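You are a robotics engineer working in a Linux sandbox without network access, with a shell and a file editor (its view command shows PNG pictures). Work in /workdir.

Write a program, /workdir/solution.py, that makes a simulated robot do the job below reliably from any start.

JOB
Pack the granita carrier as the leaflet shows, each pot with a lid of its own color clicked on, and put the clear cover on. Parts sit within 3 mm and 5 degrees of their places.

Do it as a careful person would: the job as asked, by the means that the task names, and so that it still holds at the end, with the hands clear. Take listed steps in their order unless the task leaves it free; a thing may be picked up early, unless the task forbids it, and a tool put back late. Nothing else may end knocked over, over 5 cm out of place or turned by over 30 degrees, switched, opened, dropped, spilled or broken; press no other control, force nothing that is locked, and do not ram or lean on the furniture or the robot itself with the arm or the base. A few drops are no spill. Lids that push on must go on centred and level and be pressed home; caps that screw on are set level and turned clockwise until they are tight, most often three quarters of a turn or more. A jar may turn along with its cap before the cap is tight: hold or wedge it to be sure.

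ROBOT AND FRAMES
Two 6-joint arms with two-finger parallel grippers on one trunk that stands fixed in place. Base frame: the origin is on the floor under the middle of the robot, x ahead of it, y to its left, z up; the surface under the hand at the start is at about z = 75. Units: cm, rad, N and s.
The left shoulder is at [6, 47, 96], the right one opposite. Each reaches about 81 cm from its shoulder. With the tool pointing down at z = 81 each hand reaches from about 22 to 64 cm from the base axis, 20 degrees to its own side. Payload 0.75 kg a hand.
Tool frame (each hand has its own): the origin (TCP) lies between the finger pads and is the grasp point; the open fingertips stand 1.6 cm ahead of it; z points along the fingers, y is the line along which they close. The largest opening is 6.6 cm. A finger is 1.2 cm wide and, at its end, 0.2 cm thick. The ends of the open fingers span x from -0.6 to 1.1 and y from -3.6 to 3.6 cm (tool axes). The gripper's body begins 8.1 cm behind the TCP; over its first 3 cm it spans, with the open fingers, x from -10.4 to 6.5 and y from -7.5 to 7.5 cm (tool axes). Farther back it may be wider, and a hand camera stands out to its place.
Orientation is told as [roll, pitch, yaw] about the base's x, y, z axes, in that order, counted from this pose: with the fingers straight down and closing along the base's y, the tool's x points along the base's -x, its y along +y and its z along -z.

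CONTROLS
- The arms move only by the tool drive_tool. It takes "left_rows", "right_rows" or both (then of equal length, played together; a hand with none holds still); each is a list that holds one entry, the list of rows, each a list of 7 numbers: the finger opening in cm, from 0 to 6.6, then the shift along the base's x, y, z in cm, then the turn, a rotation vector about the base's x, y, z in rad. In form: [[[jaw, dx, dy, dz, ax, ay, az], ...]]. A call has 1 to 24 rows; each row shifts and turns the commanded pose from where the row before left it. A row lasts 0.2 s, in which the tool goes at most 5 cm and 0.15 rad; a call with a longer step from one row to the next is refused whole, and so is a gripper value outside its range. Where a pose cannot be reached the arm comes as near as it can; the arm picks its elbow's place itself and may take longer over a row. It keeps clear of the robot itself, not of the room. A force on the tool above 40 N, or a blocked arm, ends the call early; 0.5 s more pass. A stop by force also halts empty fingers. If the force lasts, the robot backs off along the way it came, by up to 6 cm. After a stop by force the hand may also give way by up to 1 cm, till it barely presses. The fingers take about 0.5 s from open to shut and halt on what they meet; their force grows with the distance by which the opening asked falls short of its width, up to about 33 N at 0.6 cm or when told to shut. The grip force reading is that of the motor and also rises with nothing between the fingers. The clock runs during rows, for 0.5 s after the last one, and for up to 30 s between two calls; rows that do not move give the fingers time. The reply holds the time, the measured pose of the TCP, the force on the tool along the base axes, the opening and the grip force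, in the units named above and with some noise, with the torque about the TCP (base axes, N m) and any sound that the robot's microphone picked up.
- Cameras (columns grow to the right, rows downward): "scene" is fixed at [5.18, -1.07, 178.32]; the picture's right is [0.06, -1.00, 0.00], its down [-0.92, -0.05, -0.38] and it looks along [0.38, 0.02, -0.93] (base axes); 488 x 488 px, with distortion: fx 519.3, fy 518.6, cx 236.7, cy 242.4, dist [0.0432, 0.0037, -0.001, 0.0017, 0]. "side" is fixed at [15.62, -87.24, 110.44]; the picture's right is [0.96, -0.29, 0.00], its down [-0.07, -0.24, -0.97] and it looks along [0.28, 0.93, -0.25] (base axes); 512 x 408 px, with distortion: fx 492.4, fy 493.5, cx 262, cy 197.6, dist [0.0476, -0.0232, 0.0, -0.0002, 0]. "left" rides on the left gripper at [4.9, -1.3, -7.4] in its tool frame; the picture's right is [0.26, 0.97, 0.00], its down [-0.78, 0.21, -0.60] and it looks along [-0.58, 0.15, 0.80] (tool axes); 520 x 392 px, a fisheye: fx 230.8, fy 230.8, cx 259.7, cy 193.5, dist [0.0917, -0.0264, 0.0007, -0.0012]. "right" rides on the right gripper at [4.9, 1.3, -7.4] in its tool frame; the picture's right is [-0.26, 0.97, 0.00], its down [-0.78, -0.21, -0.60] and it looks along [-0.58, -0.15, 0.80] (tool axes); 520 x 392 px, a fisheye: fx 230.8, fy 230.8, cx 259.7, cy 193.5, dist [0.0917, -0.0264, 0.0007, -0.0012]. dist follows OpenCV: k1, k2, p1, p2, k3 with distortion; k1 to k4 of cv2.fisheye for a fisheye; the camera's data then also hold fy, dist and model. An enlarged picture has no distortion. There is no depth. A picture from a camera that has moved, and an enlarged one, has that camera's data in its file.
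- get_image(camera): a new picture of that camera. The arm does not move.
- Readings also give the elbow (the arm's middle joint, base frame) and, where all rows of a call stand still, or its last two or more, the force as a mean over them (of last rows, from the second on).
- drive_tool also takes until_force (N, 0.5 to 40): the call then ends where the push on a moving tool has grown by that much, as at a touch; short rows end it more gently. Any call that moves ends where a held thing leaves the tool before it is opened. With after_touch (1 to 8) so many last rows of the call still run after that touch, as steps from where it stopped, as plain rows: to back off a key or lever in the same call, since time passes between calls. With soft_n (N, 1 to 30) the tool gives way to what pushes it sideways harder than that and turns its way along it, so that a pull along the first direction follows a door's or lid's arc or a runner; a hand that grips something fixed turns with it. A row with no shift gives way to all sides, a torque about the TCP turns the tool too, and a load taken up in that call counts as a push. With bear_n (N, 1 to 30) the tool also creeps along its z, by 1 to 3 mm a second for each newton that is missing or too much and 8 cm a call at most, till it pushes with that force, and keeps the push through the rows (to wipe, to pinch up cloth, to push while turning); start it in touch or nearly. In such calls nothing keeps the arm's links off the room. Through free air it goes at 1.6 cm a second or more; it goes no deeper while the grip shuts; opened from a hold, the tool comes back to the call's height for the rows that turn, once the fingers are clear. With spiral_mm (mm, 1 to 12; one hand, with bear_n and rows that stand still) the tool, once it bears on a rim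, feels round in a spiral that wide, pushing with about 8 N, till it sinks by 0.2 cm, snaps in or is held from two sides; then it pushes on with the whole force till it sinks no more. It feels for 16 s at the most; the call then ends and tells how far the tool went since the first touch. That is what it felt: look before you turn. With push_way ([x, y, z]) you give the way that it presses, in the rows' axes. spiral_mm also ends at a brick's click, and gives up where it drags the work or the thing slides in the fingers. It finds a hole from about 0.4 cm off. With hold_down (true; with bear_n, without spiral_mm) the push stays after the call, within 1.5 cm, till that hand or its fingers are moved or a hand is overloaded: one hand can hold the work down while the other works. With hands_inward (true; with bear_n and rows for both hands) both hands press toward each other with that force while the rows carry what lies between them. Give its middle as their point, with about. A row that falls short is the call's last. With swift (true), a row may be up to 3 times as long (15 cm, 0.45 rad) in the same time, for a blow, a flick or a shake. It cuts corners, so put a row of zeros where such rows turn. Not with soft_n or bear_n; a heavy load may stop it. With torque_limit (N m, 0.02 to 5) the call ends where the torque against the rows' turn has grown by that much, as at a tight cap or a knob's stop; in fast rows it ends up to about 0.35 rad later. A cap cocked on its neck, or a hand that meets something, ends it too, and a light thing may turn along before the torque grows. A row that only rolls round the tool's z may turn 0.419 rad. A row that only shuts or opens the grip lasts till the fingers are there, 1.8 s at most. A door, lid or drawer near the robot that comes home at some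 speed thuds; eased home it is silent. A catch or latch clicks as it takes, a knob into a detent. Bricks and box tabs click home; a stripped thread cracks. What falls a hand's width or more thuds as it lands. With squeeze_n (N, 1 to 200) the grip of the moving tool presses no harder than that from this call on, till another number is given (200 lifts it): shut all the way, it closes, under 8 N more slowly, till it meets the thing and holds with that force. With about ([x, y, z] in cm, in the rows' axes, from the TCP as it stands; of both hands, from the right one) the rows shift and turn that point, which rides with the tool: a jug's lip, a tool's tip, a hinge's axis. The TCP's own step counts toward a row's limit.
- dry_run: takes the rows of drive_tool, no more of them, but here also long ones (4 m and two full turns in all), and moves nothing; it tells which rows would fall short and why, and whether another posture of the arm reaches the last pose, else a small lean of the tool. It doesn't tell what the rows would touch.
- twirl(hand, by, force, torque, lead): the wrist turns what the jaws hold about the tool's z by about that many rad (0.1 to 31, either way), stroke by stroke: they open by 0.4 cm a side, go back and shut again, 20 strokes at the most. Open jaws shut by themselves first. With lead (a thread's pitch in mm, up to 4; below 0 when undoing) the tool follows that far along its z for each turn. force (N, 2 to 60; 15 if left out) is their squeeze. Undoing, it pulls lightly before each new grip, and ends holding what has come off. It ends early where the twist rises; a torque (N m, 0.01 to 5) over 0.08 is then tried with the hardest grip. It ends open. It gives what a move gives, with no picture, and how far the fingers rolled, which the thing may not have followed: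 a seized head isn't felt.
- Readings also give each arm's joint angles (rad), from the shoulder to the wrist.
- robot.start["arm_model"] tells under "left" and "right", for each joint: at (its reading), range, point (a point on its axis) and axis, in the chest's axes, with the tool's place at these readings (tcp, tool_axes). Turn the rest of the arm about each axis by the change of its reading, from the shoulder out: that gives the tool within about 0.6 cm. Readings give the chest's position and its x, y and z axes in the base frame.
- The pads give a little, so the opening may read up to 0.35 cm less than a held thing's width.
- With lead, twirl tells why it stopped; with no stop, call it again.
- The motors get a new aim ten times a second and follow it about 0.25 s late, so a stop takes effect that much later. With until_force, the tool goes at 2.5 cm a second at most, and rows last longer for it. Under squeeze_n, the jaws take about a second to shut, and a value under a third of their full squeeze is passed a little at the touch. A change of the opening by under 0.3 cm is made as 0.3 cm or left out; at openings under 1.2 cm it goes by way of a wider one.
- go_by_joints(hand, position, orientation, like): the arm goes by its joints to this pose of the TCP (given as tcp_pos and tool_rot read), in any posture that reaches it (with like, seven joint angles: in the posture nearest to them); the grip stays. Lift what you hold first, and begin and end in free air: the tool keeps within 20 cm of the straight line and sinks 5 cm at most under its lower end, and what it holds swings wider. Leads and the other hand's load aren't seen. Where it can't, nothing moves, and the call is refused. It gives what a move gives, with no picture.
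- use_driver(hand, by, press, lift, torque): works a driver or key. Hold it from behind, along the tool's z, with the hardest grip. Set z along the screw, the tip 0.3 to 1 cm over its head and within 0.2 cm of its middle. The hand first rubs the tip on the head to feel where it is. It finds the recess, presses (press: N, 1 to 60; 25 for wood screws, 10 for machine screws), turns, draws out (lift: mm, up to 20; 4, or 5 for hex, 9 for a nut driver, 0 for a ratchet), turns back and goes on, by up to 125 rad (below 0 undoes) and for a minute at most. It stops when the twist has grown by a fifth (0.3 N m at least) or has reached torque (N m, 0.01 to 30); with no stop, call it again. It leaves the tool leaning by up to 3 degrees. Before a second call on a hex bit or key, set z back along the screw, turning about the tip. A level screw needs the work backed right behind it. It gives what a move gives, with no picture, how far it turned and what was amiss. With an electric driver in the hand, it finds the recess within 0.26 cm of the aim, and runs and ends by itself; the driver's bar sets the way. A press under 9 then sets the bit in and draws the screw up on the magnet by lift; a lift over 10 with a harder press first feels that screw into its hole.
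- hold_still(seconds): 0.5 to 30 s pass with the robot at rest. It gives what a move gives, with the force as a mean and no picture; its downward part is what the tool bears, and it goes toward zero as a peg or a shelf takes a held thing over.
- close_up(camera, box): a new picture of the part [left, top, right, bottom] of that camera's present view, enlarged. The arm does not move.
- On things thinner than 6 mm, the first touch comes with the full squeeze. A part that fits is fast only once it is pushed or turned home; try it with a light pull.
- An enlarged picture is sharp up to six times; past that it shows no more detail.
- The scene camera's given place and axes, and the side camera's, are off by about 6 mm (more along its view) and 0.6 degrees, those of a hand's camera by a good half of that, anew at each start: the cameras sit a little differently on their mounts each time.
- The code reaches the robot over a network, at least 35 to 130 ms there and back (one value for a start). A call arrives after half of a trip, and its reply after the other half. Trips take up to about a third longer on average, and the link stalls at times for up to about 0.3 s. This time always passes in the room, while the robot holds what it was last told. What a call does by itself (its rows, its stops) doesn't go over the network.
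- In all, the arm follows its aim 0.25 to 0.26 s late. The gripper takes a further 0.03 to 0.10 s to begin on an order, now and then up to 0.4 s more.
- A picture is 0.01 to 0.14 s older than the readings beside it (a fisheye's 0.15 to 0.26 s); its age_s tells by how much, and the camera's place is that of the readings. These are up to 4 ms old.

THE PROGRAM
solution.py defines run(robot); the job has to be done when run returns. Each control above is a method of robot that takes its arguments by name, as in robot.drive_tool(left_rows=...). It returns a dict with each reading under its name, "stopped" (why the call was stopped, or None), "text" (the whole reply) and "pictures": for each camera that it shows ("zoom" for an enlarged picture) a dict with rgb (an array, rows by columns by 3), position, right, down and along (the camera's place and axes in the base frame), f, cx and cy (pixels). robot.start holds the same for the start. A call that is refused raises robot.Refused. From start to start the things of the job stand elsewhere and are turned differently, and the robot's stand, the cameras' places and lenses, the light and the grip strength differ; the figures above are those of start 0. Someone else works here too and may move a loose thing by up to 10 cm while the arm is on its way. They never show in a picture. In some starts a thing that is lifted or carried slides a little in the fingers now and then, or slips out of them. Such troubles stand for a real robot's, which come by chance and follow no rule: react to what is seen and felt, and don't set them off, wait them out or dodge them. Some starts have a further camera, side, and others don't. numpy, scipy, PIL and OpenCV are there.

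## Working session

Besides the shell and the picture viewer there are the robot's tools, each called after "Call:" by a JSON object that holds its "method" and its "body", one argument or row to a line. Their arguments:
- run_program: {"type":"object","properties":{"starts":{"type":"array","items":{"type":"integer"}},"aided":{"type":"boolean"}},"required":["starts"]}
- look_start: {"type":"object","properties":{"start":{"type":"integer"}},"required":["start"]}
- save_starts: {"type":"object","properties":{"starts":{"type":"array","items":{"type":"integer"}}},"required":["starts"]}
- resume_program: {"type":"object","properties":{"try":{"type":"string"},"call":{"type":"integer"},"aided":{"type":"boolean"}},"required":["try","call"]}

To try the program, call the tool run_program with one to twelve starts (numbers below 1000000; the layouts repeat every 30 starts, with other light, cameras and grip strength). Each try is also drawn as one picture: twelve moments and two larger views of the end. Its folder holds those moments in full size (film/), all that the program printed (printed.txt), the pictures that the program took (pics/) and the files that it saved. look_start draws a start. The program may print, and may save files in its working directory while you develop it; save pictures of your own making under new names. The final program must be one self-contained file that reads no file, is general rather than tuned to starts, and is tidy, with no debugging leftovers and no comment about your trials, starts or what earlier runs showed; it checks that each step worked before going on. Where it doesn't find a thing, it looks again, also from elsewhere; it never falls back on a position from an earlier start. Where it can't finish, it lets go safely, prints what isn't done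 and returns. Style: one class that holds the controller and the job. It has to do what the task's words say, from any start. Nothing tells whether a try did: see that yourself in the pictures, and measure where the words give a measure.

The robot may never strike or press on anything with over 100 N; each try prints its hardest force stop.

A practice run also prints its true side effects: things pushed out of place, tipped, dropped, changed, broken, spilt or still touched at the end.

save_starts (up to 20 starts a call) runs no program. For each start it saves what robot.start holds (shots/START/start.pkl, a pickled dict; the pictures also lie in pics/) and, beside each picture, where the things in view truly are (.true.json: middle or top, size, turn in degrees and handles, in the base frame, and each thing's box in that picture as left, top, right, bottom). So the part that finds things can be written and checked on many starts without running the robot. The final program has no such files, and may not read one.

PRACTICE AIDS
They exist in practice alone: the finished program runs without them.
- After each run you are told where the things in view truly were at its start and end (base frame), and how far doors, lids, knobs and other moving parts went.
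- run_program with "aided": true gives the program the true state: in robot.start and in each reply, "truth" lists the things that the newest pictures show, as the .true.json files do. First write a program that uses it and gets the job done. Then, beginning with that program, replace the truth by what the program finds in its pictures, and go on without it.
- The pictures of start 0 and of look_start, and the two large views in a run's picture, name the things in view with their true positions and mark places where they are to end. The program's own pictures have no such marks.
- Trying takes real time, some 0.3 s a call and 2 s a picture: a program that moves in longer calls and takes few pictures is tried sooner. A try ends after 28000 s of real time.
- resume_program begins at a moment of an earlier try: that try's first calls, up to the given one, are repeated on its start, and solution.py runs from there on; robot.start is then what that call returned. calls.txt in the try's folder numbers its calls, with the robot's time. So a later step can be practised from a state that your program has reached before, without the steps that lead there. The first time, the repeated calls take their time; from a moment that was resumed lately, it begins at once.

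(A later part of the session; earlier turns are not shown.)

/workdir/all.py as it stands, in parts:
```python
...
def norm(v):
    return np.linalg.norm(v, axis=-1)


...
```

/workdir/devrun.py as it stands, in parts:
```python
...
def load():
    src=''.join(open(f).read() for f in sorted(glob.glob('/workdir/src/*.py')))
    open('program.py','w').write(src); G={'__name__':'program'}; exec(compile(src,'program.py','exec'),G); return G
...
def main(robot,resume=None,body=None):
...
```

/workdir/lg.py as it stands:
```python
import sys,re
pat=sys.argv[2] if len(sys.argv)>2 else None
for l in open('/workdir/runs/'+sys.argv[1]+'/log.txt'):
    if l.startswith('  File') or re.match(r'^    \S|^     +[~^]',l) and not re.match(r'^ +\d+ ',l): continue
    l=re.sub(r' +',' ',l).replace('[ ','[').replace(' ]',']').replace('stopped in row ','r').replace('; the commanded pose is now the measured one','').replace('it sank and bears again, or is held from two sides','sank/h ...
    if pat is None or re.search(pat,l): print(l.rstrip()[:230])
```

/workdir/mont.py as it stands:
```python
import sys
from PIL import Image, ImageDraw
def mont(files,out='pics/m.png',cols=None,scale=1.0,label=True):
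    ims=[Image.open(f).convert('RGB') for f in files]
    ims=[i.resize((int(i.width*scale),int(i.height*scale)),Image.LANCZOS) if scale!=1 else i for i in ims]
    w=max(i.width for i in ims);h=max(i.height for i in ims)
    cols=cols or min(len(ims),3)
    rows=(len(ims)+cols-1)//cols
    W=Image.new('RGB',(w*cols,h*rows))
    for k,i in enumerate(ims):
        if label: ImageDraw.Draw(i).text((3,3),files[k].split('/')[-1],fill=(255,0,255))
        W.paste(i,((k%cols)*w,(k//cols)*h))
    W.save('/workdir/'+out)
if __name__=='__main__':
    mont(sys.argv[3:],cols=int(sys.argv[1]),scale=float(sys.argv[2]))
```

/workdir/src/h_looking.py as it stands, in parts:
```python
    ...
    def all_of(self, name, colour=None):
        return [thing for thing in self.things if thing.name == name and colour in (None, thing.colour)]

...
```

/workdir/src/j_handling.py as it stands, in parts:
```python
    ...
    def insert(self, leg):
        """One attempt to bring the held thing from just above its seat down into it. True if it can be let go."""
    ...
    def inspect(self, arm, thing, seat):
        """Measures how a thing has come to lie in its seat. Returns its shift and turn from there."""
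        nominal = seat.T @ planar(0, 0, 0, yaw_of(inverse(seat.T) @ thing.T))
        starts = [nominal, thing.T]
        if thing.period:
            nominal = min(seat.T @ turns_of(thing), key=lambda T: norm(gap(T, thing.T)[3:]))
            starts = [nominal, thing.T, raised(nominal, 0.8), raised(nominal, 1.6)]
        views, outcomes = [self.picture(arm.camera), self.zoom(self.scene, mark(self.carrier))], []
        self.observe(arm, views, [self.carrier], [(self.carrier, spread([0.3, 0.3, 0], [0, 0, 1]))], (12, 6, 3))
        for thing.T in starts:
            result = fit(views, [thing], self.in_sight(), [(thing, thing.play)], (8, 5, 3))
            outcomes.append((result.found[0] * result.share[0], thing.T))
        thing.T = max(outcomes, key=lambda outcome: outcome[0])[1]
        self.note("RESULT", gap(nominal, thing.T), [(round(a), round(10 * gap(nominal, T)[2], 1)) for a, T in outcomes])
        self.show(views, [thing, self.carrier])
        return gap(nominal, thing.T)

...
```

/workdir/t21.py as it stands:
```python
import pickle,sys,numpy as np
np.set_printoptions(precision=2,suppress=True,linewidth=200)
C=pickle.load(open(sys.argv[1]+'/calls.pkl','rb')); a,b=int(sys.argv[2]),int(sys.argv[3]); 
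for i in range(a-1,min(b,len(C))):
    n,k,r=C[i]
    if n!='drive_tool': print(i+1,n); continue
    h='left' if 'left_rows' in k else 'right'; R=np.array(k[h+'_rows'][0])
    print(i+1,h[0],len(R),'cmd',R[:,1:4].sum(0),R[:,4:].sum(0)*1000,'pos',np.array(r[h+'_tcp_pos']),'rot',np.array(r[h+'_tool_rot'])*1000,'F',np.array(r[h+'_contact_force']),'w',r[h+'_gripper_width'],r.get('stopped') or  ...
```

```bash
cd /workdir && python3 lg.py 023_start5 | cut -c1-210
```

```text
 0 PACK pot yellow call 516 t 6
 0 leg yellow pot left 0.00 0.97 [36.8 10. 75.]
 4 obs [1] share [0.84] n [21] fix [0.12 0.17 0.29 -0.01 -0. -0.] pot [-0.92 -3.23 -0. 0. 0. 0.] w 6.59
 6 obs [2] share [0.97] n [34] fix [-0.03 0.01 0.85 -0.02 -0.06 0.] pot [0.46 -0.04 -0. 0. 0. -0.] w 6.59
 11 gripped [0.03 -0.06 -0.15] 4.55
 14 obs [3] share [0.87] n [34] fix [0. 0. 0. 0. 0. -0.] pot [0.16 -0.1 0.19 0.55 -0.51 0.] w 4.55
 22 PACK pot yellow call 538 t 24
 22 leg yellow pot right 30.00 0.67 [47.75 -14.77 76.]
 27 obs [4] share [0.97] n [36] fix [0.03 -0.03 0.41 -0.03 0.01 0.] pot [0.13 0.59 -0. 0. -0. -0.] w 6.58
 29 obs [5] share [0.97] n [36] fix [0.03 0.03 -0.22 -0.07 0.06 0.] pot [-0.57 0.15 -0. -0. -0. -0.] w 6.58
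 34 gripped [0.2 -0.09 -0.1] 4.56
 38 obs [6, 7] share [0.88 0.84] n [43 410] fix [0.62 0.29 0.15 -0. -0.07 -0.02] pot [1.06 -0.34 -0.04 -0.26 -1.03 -0.] carri [0.03 -0.07 -0. -0. 0. 0.06] w 4.56
 41 obs [8, 9] share [0.92 0.85] n [45 454] fix [0.84 0.16 0.88 0.02 -0.02 -0.07] pot [0.2 -0.11 -0. -0.09 -0.24 -0.] carri [-0.01 0.01 -0. -0. 0. 0.01] w 4.56
 45 aligned [0.48 0.08 34.25 -0.35 0.35 -0.51]
 61 down [1.65 0.69 0.25 0.04 -0.78 0.66] [4.3 6. 11.5]
 65 obs [] share [0.84] n [470] fix [0.66 0.26 0.3 0. 0.11 -0.15] carri [0.01 -0.01 -0. -0. 0. -0.] w 5.17
 65 RESULT [0.55 -0.14 -0.32 0.01 0.01 0.] [(27, np.float64(-0.3)), (25, np.float64(-0.1))]
 65 show [10, 11]
 65 PACK pot yellow call 581 t 54
 65 leg yellow pot left 15.00 1.45 [36.8 10. 75.]
 69 obs [12] share [0.92] n [36] fix [0.08 0.13 0.94 -0.01 -0.02 0.] pot [-0.56 -2.36 -0. 0. 0. -0.] w 6.55
 71 obs [13] share [0.93] n [39] fix [0.03 0.01 1.06 -0. 0.04 0.] pot [-0.4 -0.27 -0. 0. -0. -0.] w 6.55
 76 gripped [-0.02 -0.02 -0.06] 4.52
 79 obs [14] share [0.89] n [42] fix [-0. 0. 0. -0. -0. 0.] pot [0.5 0.24 -0.06 0.52 -0.7 0.] w 4.48
 88 PACK pot yellow call 604 t 71
 88 leg yellow pot right 30.00 1.24 [52.56 -7.8 76.]
 93 obs [15] share [1.] n [40] fix [0.04 -0.06 0.6 -0.04 -0.01 -0.] pot [0.53 1.1 -0. 0. -0. 0.] w 6.57
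 95 obs [16] share [0.95] n [38] fix [0.03 -0.02 0.41 -0.01 0.02 0.] pot [0.03 0.5 -0. -0. -0. -0.] w 6.57
 100 gripped [0.2 -0.07 -0.1] 4.52
 102 STOP r7 (right hand): the held thing left the tool
 102 FAILED the right arm was stopped on its way: r7 (right hand): the held thing left the tool
 108 seek yellow pot 0.30 [0. 0.] 0.00
 109 seek red lid 0.89 [29.79 17.47] 0.00
 112 seek yellow pot 0.30 [0. 0.] 0.00
 116 seek yellow pot 0.30 [0. 0.] 0.00
 119 seek yellow pot 0.30 [0. 0.] 0.00
 126 seek yellow pot 0.30 [0. 0.] 0.00
 130 seek yellow pot 0.30 [0. 0.] 0.00
 130 n=base+len(D.tap.calls); pickle.dump((state(P),P._lenses),open('states/%04d.pkl'%n,'wb')); D.log('PACK',a[0].name,a[0].colour,'call',n,'t %.0f'%(time.time()-D.t0)); return pack(*a)
program.Failed: the right arm was stopped on its way: r7 (right hand): the held thing left the tool

During handling of the above exception, another exception occurred:

Traceback (most recent call last):
program.Failed: not found: yellow pot

 130 END t 109
```

```bash
cd /workdir && python3 t21.py runs/023_start5 96 104; python3 - <<'EOF'
import pickle
C=pickle.load(open('/workdir/runs/023_start5/calls.pkl','rb'))
print(C[101][2]['text'][:200]); import numpy as np; print(np.round(C[101][1]['right_rows'][0],2)[:9])
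C=pickle.load(open('/workdir/runs/020_start5/calls.pkl','rb')) if __import__('os').path.exists('/workdir/runs/020_start5/calls.pkl') else []
EOF
python3 lg.py 020_start5 'STOP|gripped|leg' | tail -5; ls runs/023_start5/pics | tail -12
```

```text
96 r 2 cmd [-0.36  0.26 -0.7 ] [ 0. -0. -0.] pos [36.65  9.37 82.27] rot [  33. -513. 1014.] F [ 0.3 -1.4  3.8] w 6.57  
97 r 2 cmd [-0.06  0.03 -0.73] [ 0. -0. -0.] pos [36.47  9.37 81.55] rot [  33. -513. 1014.] F [1.2 0.4 4.9] w 6.57  
98 r 2 cmd [ 0.51  0.17 -0.27] [ 0. -0. -0.] pos [36.57  9.46 80.87] rot [  33. -506. 1017.] F [ -8.1 -15.3   3.7] w 6.57  
99 r 2 cmd [ 0.05  0.03 -0.23] [ 0. -0. -0.] pos [36.55  9.43 80.65] rot [  33. -503. 1017.] F [ -8.  -12.6   3.2] w 6.57  
100 r 6 cmd [0. 0. 0.] [ 0. -0. -0.] pos [36.66  9.67 80.63] rot [  38. -506. 1017.] F [-0.1 -0.7  1.7] w 4.52  {'squeeze_n': 25}
101 r 6 cmd [0.06 0.48 5.54] [ 30.81 -11.24   6.94] pos [36.5   9.59 83.73] rot [  40. -499. 1028.] F [ 2.2  5.4 -8.8] w 4.52  
102 r 13 cmd [ 15.63 -18.18   2.58] [-16.01   1.11  -7.4 ] pos [43.37  2.15 91.03] rot [  42. -511. 1019.] F [ 0.  -0.5  0.3] w 0.35 stopped in row 7 (right hand): the held thing left the tool; the commanded pose is now the measured one 
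103 r 3 cmd [0. 0. 0.] [-0.  0. -0.] pos [43.47  2.13 91.02] rot [  38. -515. 1021.] F [4.8 4.8 0.9] w 0.9  
104 r 19 cmd [-19.71 -51.73  17.53] [ -256.9    465.59 -1011.14] pos [ 23.95 -49.4  109.69] rot [ 21. -28.  -7.] F [6.5 0.3 4.4] w 0.9  
time: 852.3
left_tcp_pos: [23.87, 49.97, 107.72]
left_tool_rot: [0.0, 0.012, -0.004]
left_contact_force: [-1.9, -1.0, -1.3]
left_ft_torque: [-0.04, 0.06, -0.03]
left_gripper_width: 5.18
left_gripper_f
[[ 0.   -0.11 -0.1   2.34  0.    0.    0.  ]
 [ 0.   -0.11 -0.1   2.34  0.    0.    0.  ]
 [ 0.   -0.11 -0.11  2.34  0.    0.    0.  ]
 [ 0.    2.07 -2.43 -0.53 -0.01  0.   -0.  ]
 [ 0.    1.99 -2.19 -0.06  0.   -0.   -0.  ]
 [ 0.    1.99 -2.2  -0.04  0.   -0.   -0.  ]
 [ 0.    1.99 -2.2  -0.03  0.   -0.   -0.  ]
 [ 0.    1.99 -2.2  -0.01  0.   -0.   -0.  ]
 [ 0.    1.91 -2.25 -0.05 -0.    0.    0.  ]]
 110 leg freezer pack right 0.00 0.15 [52.52 -24.28 76.]
 148 leg freezer pack right 7.50 0.75 [48.83 -4.22 76.]
 186 leg spoon packet right 7.50 1.94 [57.7 -12.96 78.64]
 216 leg green pot right 45.00 2.38 [54.73 -19.6 76.]
 226 STOP r5 (right hand): the held thing left the tool
694_zoom.json
694_zoom.png
695_zoom.json
695_zoom.png
696_zoom.json
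696_zoom.png
698_right.json
698_right.png
699_zoom.json
699_zoom.png
700_zoom.json
700_zoom.png
```

View /workdir/runs/023_start5/film.png

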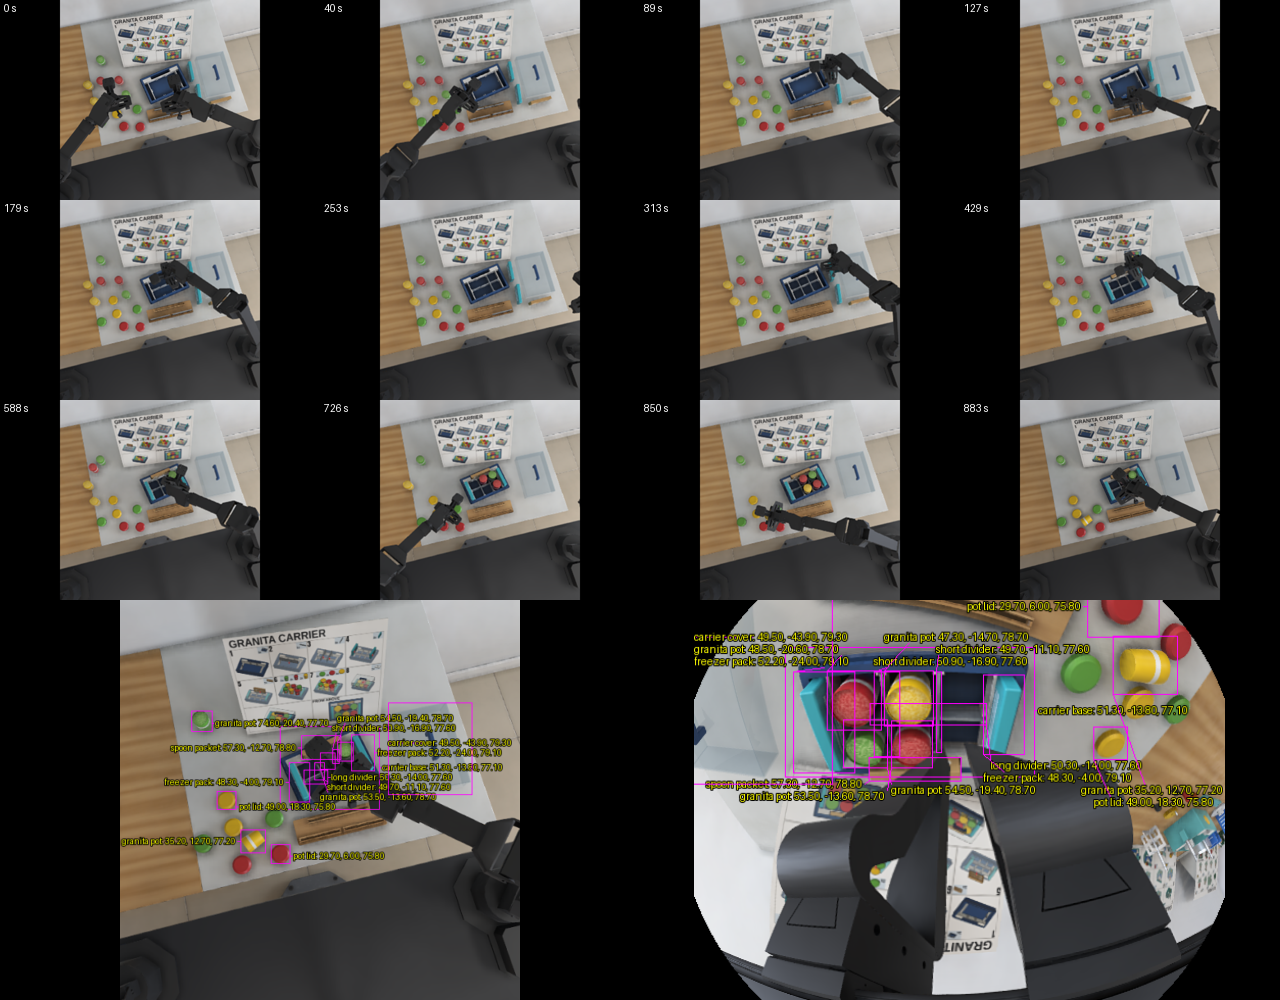

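```bash
cd /workdir && cat > solution.py <<'EOF'
import sys; sys.path.insert(0,'/workdir')
import devrun, numpy as np
def body(G,P,D):
    pots=[p for p in P.all_of('pot') if p.packed]
    P.todo=[s for s in P.todo if s.name=='cover' or s.name=='lid' and min(np.linalg.norm(p.T[:2,3]-s.T[:2,3]) for p in pots)<1]
    P.run()
def run(robot): devrun.main(robot,resume='/workdir/runs/023_start5/states/0581.pkl',body=body)
EOF
sed -i 's/\[(round(a), round(10 \* gap(nominal, T)\[2\], 1)) for a, T in outcomes\]/np.array([(a, 10 * gap(nominal, T)[2]) for a, T in outcomes]).ravel().round(1)/' src/j_handling.py; head -3 runs/023_start5/calls.txt; tail -2 runs/023_start5/calls.txt
```

```text
1 8.5 s go_by_joints
2 10.1 s drive_tool
3 10.1 s close_up
645 882.3 s close_up
646 882.7 s close_up
```

Call:
{"method": "resume_program", "body": {
  "try": "023_start5",
  "call": 581
}}

```text
start 5: the program ran to its end; ended at 1187 s after 309 calls; force stops 0; side effects: none; picture: runs/024_start5/film.png
truly, at the start (base frame, cm): carrier base middle [51.3, -13.9, 77.1], turned -79.0 degrees; long divider middle [36.9, -13.0, 77.8], turned -90.0 degrees; short divider middle [32.1, -6.4, 77.8], turned -90.0 degrees; freezer pack middle [40.1, -31.5, 78.1], turned 172.0 degrees; short divider middle [32.1, -19.6, 77.8], turned -90.0 degrees; freezer pack middle [54.7, -30.8, 78.1], turned -5.0 degrees; spoon packet middle [33.5, -42.5, 77.8], turned 92.0 degrees; granita pot middle [60.7, 30.4, 77.7], turned -150.0 degrees; granita pot middle [59.3, 12.1, 77.7], turned 84.0 degrees; granita pot middle [74.6, 20.4, 77.7], turned -102.0 degrees; granita pot middle [49.7, 9.8, 77.7], turned -168.0 degrees; granita pot middle [50.1, 28.3, 77.7], turned -87.0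 degrees; granita pot middle [61.3, 22.6, 77.7], turned -68.0 degrees; carrier cover middle [49.5, -43.9, 79.3], turned -1.0 degrees; pot lid middle [49.0, 18.3, 75.8], turned 6.0 degrees; pot lid middle [29.7, 6.0, 75.8], turned 142.0 degrees
truly, at the end (base frame, cm): carrier base middle [51.3, -13.8, 77.1], turned -79.0 degrees; long divider middle [50.3, -14.0, 77.6], turned -79.0 degrees; short divider middle [50.9, -16.9, 77.6], turned -169.0 degrees; freezer pack middle [48.3, -4.0, 79.1], turned -170.0 degrees; short divider middle [49.7, -11.1, 77.6], turned -169.0 degrees; freezer pack middle [52.2, -24.0, 79.1], turned 11.0 degrees; spoon packet middle [57.3, -12.7, 78.8], turned -79.0 degrees; granita pot middle [60.7, 30.4, 77.7], turned -150.0 degrees; granita pot middle [49.0, -20.4, 78.7], turned 16.0 degrees; granita pot middle [74.6, 20.4, 77.7], turned -102.0 degrees; granita pot middle [54.7, -19.2, 78.7], turned 85.0 degrees; granita pot middle [47.6, -14.4, 78.7], turned 157.0 degrees; granita pot middle [53.7, -13.3, 78.7], turned -114.0 degrees; carrier cover middle [51.4, -13.8, 82.5], turned 100.0 degrees; pot lid middle [49.0, 18.3, 75.8], turned 6.0 degrees; pot lid middle [49.0, -20.4, 81.7], turned 45.0 degrees
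```

```bash
cd /workdir && python3 lg.py 024_start5 | grep -v ' obs ' | cut -c1-170
```

```text
 0 PACK lid green call 581 t 6
 0 leg green lid right 22.50 1.09 [54.8 -19.51 80.6]
 9 gripped [-0.21 0.01 -0.13] 5.28
 21 aligned [-0.45 -0.34 10.24 -0.05 0.36 0.05]
 28 down [1.12 0.25 3.32 -0.46 -0.24 -0.02] [8.4 6.4 10.4]
 32 RESULT [0.12 -0.73 3.23 2.15 1.76 -0.] [6.8 3.2 5. 3.4]
 32 show [7, 8]
 37 press [-0.4 0.12 -3.66] [4. 4. 2.4] False
 38 press [0.03 -0.04 -1.04] [5.2 4.7 8.7] False
 39 press [-1.12 -0.25 -0.39] [7.7 6.4 11.4] False
 40 press [-1.3 -0.37 -0.23] [6.8 5.5 13.1] False
 41 press [-1.66 -0.75 -0.15] [6.3 5.3 14.] False
 42 press [-1.44 -0.64 0.03] [6. 4. 14.8] False
 43 press [-1.22 -0.78 0.41] [8.7 7.6 16.7] False
 44 press [-1.16 -0.69 0.4] [7.7 4.8 18.9] False
 45 SOUND heard: snap
 45 press [-1.31 -0.76 0.49] [5.6 3.7 19.3] False
 46 press [-1.17 -0.8 1.26] [7.2 4.9 21.8] False
 47 press [-1.33 -0.9 1.34] [7.4 5.7 23.8] False
 48 press [-1.4 -0.97 1.32] [7.7 5.9 26.4] False
 49 press [-1.6 -0.96 1.38] [7.6 7.5 27.5] False
 50 press [-1.75 -1.03 1.36] [8.8 7.8 30.6] False
 55 RESULT [-0.48 0.53 3.06 1.35 2.17 0.02] [1.2 2.7 1.8 3.1]
 55 show [9, 10]
 55 PACK lid red call 636 t 48
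 55 leg red lid right 22.50 0.76 [48.94 -20.71 80.6]
 64 gripped [-0.13 0.27 -0.15] 5.29
 74 aligned [-0.39 -0.38 11.38 0.56 -0.41 0.49]
 86 down [2.66 0.87 2.55 1.09 -1.68 0.88] [3.7 4. 11.3]
 90 RESULT [-1.13 0.99 2.02 1.57 -1.6 -0.01] [5.3 2. 3.3 0.7]
 90 show [17, 18]
 99 press [0.12 -0.75 -3.25] [0.6 3.4 9.5] False
 100 press [-1.49 -1.19 -2.9] [3.6 4.2 13.4] False
 101 press [-1.54 -1.21 -2.72] [2.9 6. 15.3] False
 102 press [-1.23 -1.47 -2.36] [4.5 6. 17.6] False
 103 SOUND heard: snap
 103 press [-1.11 -1.34 -2.29] [1.9 4.7 20.5] False
 104 press [-1.02 -1.21 -1.9] [2.4 5.4 24.5] False
 105 press [-1.58 -1.51 -1.42] [3.4 6.3 26.8] False
 106 press [-1.86 -1.55 -1.36] [1.2 5.3 31.6] False
 107 press [-2.46 -1.65 -1.41] [3.1 6.6 33.7] False
 108 press [-2.72 -1.79 -1.33] [8.2 7.9 32.] False
 109 press [-2.58 -1.64 -1.47] [7.7 10. 33.4] False
 110 press [-2.42 -1.57 -1.39] [8.8 10.4 34.6] False
 115 RESULT [-1.69 2.22 3.09 1.96 0.54 0.04] [1.6 2.2 2.5 3.1]
 115 show [19, 20]
 115 PACK lid red call 696 t 93
 115 leg red lid right 37.50 1.55 [53.89 -13.79 80.6]
 125 gripped [0.02 0.23 -0.05] 5.28
 136 aligned [0.07 0.02 12.18 0.33 -0.4 -0.13]
 146 down [1.58 0.92 2.15 0.22 -1.21 0.22] [1.4 2.6 8.6]
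 150 RESULT [-0.57 1.1 1.69 1.61 -1.46 -0.] [9.5 1.7 6.6 1.4]
 150 show [27, 28]
 155 press [-0.05 0.12 -3.14] [5.9 7.7 6.3] False
 156 press [-1.23 -0.54 -3.08] [6.4 9.5 7.7] False
 157 press [-1.01 -0.5 -2.84] [7.8 8.3 9.9] False
 158 press [-1.17 -0.58 -2.78] [6.5 8.2 13.] False
 159 press [-1.22 -0.71 -2.7] [5.5 7.3 13.9] False
 160 press [-1.45 -0.86 -2.71] [5.7 7. 14.9] False
 161 press [-1.5 -1.07 -2.64] [5.2 6.7 15.2] False
 162 press [-1.43 -1.05 -2.65] [5.4 7.3 17.7] False
 163 press [-0.95 -1.17 -1.95] [3.9 6.6 18.3] False
 164 SOUND heard: snap
 164 press [-1.09 -1.29 -1.97] [3.5 7.3 20.5] False
 165 press [-1.32 -1.16 -1.49] [5.5 7.8 21.3] False
 166 press [-1.26 -0.91 -1.42] [7.1 9.2 22.4] False
 167 press [-1.32 -0.9 -1.46] [7.6 9.2 24.6] False
 168 press [-1.36 -1.02 -1.38] [7.3 10.3 27.] False
 173 RESULT [-1.73 0.96 2.31 1.95 -2.18 -0.01] [6.6 2.3 5.5 1.5]
 173 show [29, 30]
 173 PACK lid yellow call 754 t 136
 173 leg yellow lid left 0.00 0.96 [32. 6.8 75.]
 184 gripped [-0.06 0.05 -0.13] 5.26
 194 PACK lid yellow call 775 t 155
 194 leg yellow lid right 22.50 0.66 [47.77 -14.83 80.6]
 206 gripped [-0.01 0.1 -0.02] 5.28
 216 aligned [-0.07 0.35 11.72 0.31 -0.09 -0.17]
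 226 down [2.74 1.71 3.24 0.6 -0.47 -0.24] [-10.7 -6.9 3.7]
 234 aligned [-0.46 0.38 12.19 -0.11 0.3 -0.28]
 246 down [1.69 1.53 2.31 0.66 -0.37 0.02] [6.2 4.2 9.4]
 250 RESULT [-1.03 1.47 2.01 0.58 0.74 -0.] [12.6 2.3 15.2 2.]
 250 show [42, 43]
 255 press [-0.36 -0.42 -4.34] [4.4 1.2 6.1] False
 256 press [-0.72 -0.52 -2.78] [1.8 0.6 9.1] False
 257 press [-1.04 -0.89 -2.68] [5.9 2.5 10.8] False
 258 press [-1.66 -1.19 -2.2] [4.5 2.3 13.9] False
 259 press [-1.91 -1.26 -2.12] [4. 2.1 16.1] False
 260 press [-2.1 -1.38 -2.07] [5.7 4. 16.6] False
 261 press [-1.76 -0.95 -1.81] [5.1 1.9 18.1] False
 262 SOUND heard: snap
 262 press [-1.94 -0.96 -1.76] [4.1 2.2 21.8] False
 263 press [-1.76 -1.23 -1.18] [6. 2. 25.4] False
 264 press [-2.02 -1.27 -1.12] [6.5 3.3 27.4] False
 265 press [-2.22 -1.3 -1.18] [7.8 2.7 29.4] False
 266 press [-2.3 -1.47 -1.13] [9.6 4.4 31.2] False
 267 press [-2.27 -1.32 -1.18] [9.7 5.1 32.2] False
 268 press [-2.26 -1.36 -1.23] [11.6 6.1 33.4] False
 273 RESULT [-1.62 2.78 1.53 -0.84 -0.28 -0.] [19.2 1.5 16.9 1.4]
 273 show [44, 45]
 273 PACK cover None call 854 t 217
 273 leg cover right 15.00 0.38 [51.81 -14.03 78.2]
 282 gripped [-0.04 0. -0.09] 1.36
 292 aligned [-0.51 -0.12 12.75 -0.11 0. -0.25]
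 302 down [1.23 1.04 -0.31 1.16 -1.32 -0.05] [15.2 7.9 5.6]
 306 RESULT [-0.67 1.17 -1.09 0.87 0.57 -0.67] [37.4 -1. 40.7 -1.1 35.5 -0.6 0.7 23.]
 306 show [52, 53]
 309 END t 249
```

View /workdir/runs/024_start5/film.png

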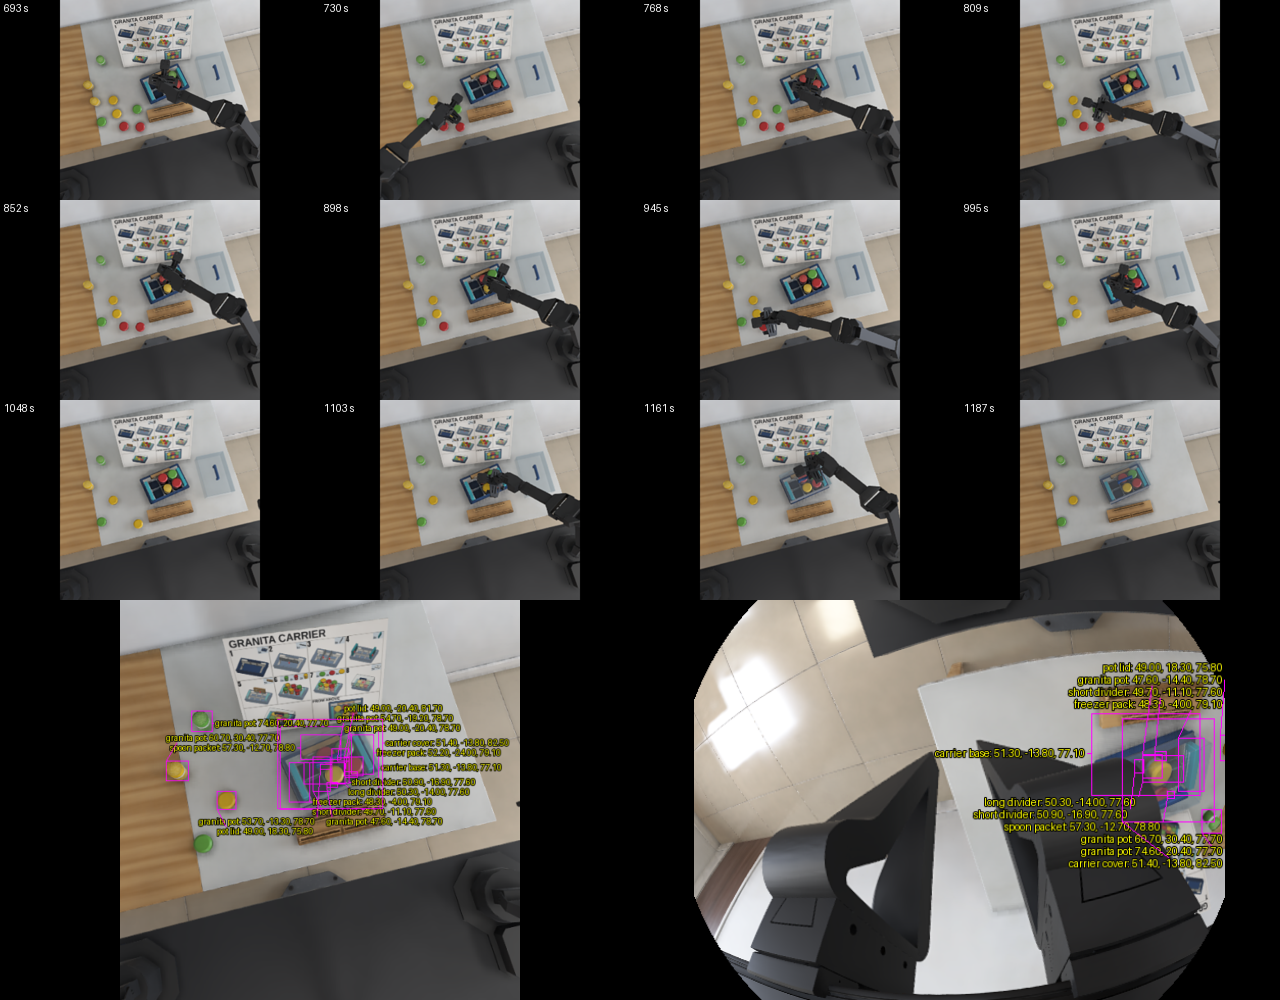

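```bash
cd /workdir && d=runs/024_start5/dbg; python3 mont.py 3 1 $d/002.jpg $d/003.jpg $d/004.jpg $d/005.jpg $d/009.jpg $d/010.jpg $d/029.jpg $d/044.jpg $d/045.jpg; python3 lg.py 024_start5 ' obs ' | head -12 | cut -c1-200
```

```text
 2 obs [1] share [0.89] n [34] fix [0.09 0.12 0.65 0.02 -0.03 0.] lid [-2.37 0.21 -0. 0. 0. -0.] w 6.57
 4 obs [2] share [0.89] n [32] fix [-0.01 -0.01 0.97 0.01 -0.01 0.01] lid [0.2 -0.04 -0. 0. 0. -0.] w 6.57
 13 obs [3, 4] share [0.65 0.86] n [20 315] fix [0.59 0.6 0.67 0.11 -0.04 0.] lid [-0.08 -0.24 0.32 0.85 -0.61 -0.] carri [-0.04 0.17 -0. -0. -0. 0.03] w 5.28
 16 obs [5, 6] share [0.63 0.87] n [17 312] fix [0.79 0.36 0.09 0.02 -0.08 -0.06] lid [-0.1 0.03 0.01 0.06 -0.15 -0.] carri [-0. 0. -0. -0. -0. 0.] w 5.28
 32 obs [] share [0.88] n [338] fix [0.26 0.17 -0.63 0.08 0.04 -0.06] carri [0.01 0.01 -0. -0. -0. 0.01] w 5.87
 55 obs [] share [0.89] n [342] fix [0.78 0.34 0.33 0.1 -0.05 -0.07] carri [-0.01 0.03 -0. -0. -0. 0.] w 6.59
 57 obs [11] share [1.] n [38] fix [0.1 0.14 0.12 0.02 -0.01 0.] lid [-2.76 0.27 -0. -0. 0. -0.] w 6.59
 59 obs [12] share [0.97] n [34] fix [0.01 0.01 0.92 0.04 0. 0.] lid [-0.26 0.1 -0. -0. 0. -0.] w 6.59
 68 obs [13, 14] share [0.9 0.88] n [26 377] fix [1.15 1.23 0.98 -0.08 0.08 0.11] lid [0.86 -0.25 0.43 0.42 -1.33 0.] carri [-0. -0.14 -0. -0. 0. -0.1] w 5.29
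 71 obs [15, 16] share [0.79 0.88] n [23 384] fix [0.59 1.29 1.22 -0.06 0.16 0.26] lid [1.09 -0.09 -0.41 -0.32 1.21 -0.] carri [0.01 -0.02 -0. -0. 0. -0.01] w 5.29
 90 obs [] share [0.88] n [383] fix [0.73 1.13 0.53 -0.1 0.08 0.25] carri [-0.02 0.03 -0. -0. 0. 0.01] w 5.89
 115 obs [] share [0.88] n [381] fix [0.45 0.78 0.52 -0.1 -0.03 0.13] carri [0.01 0.05 -0. -0. 0. 0.02] w 6.58
```

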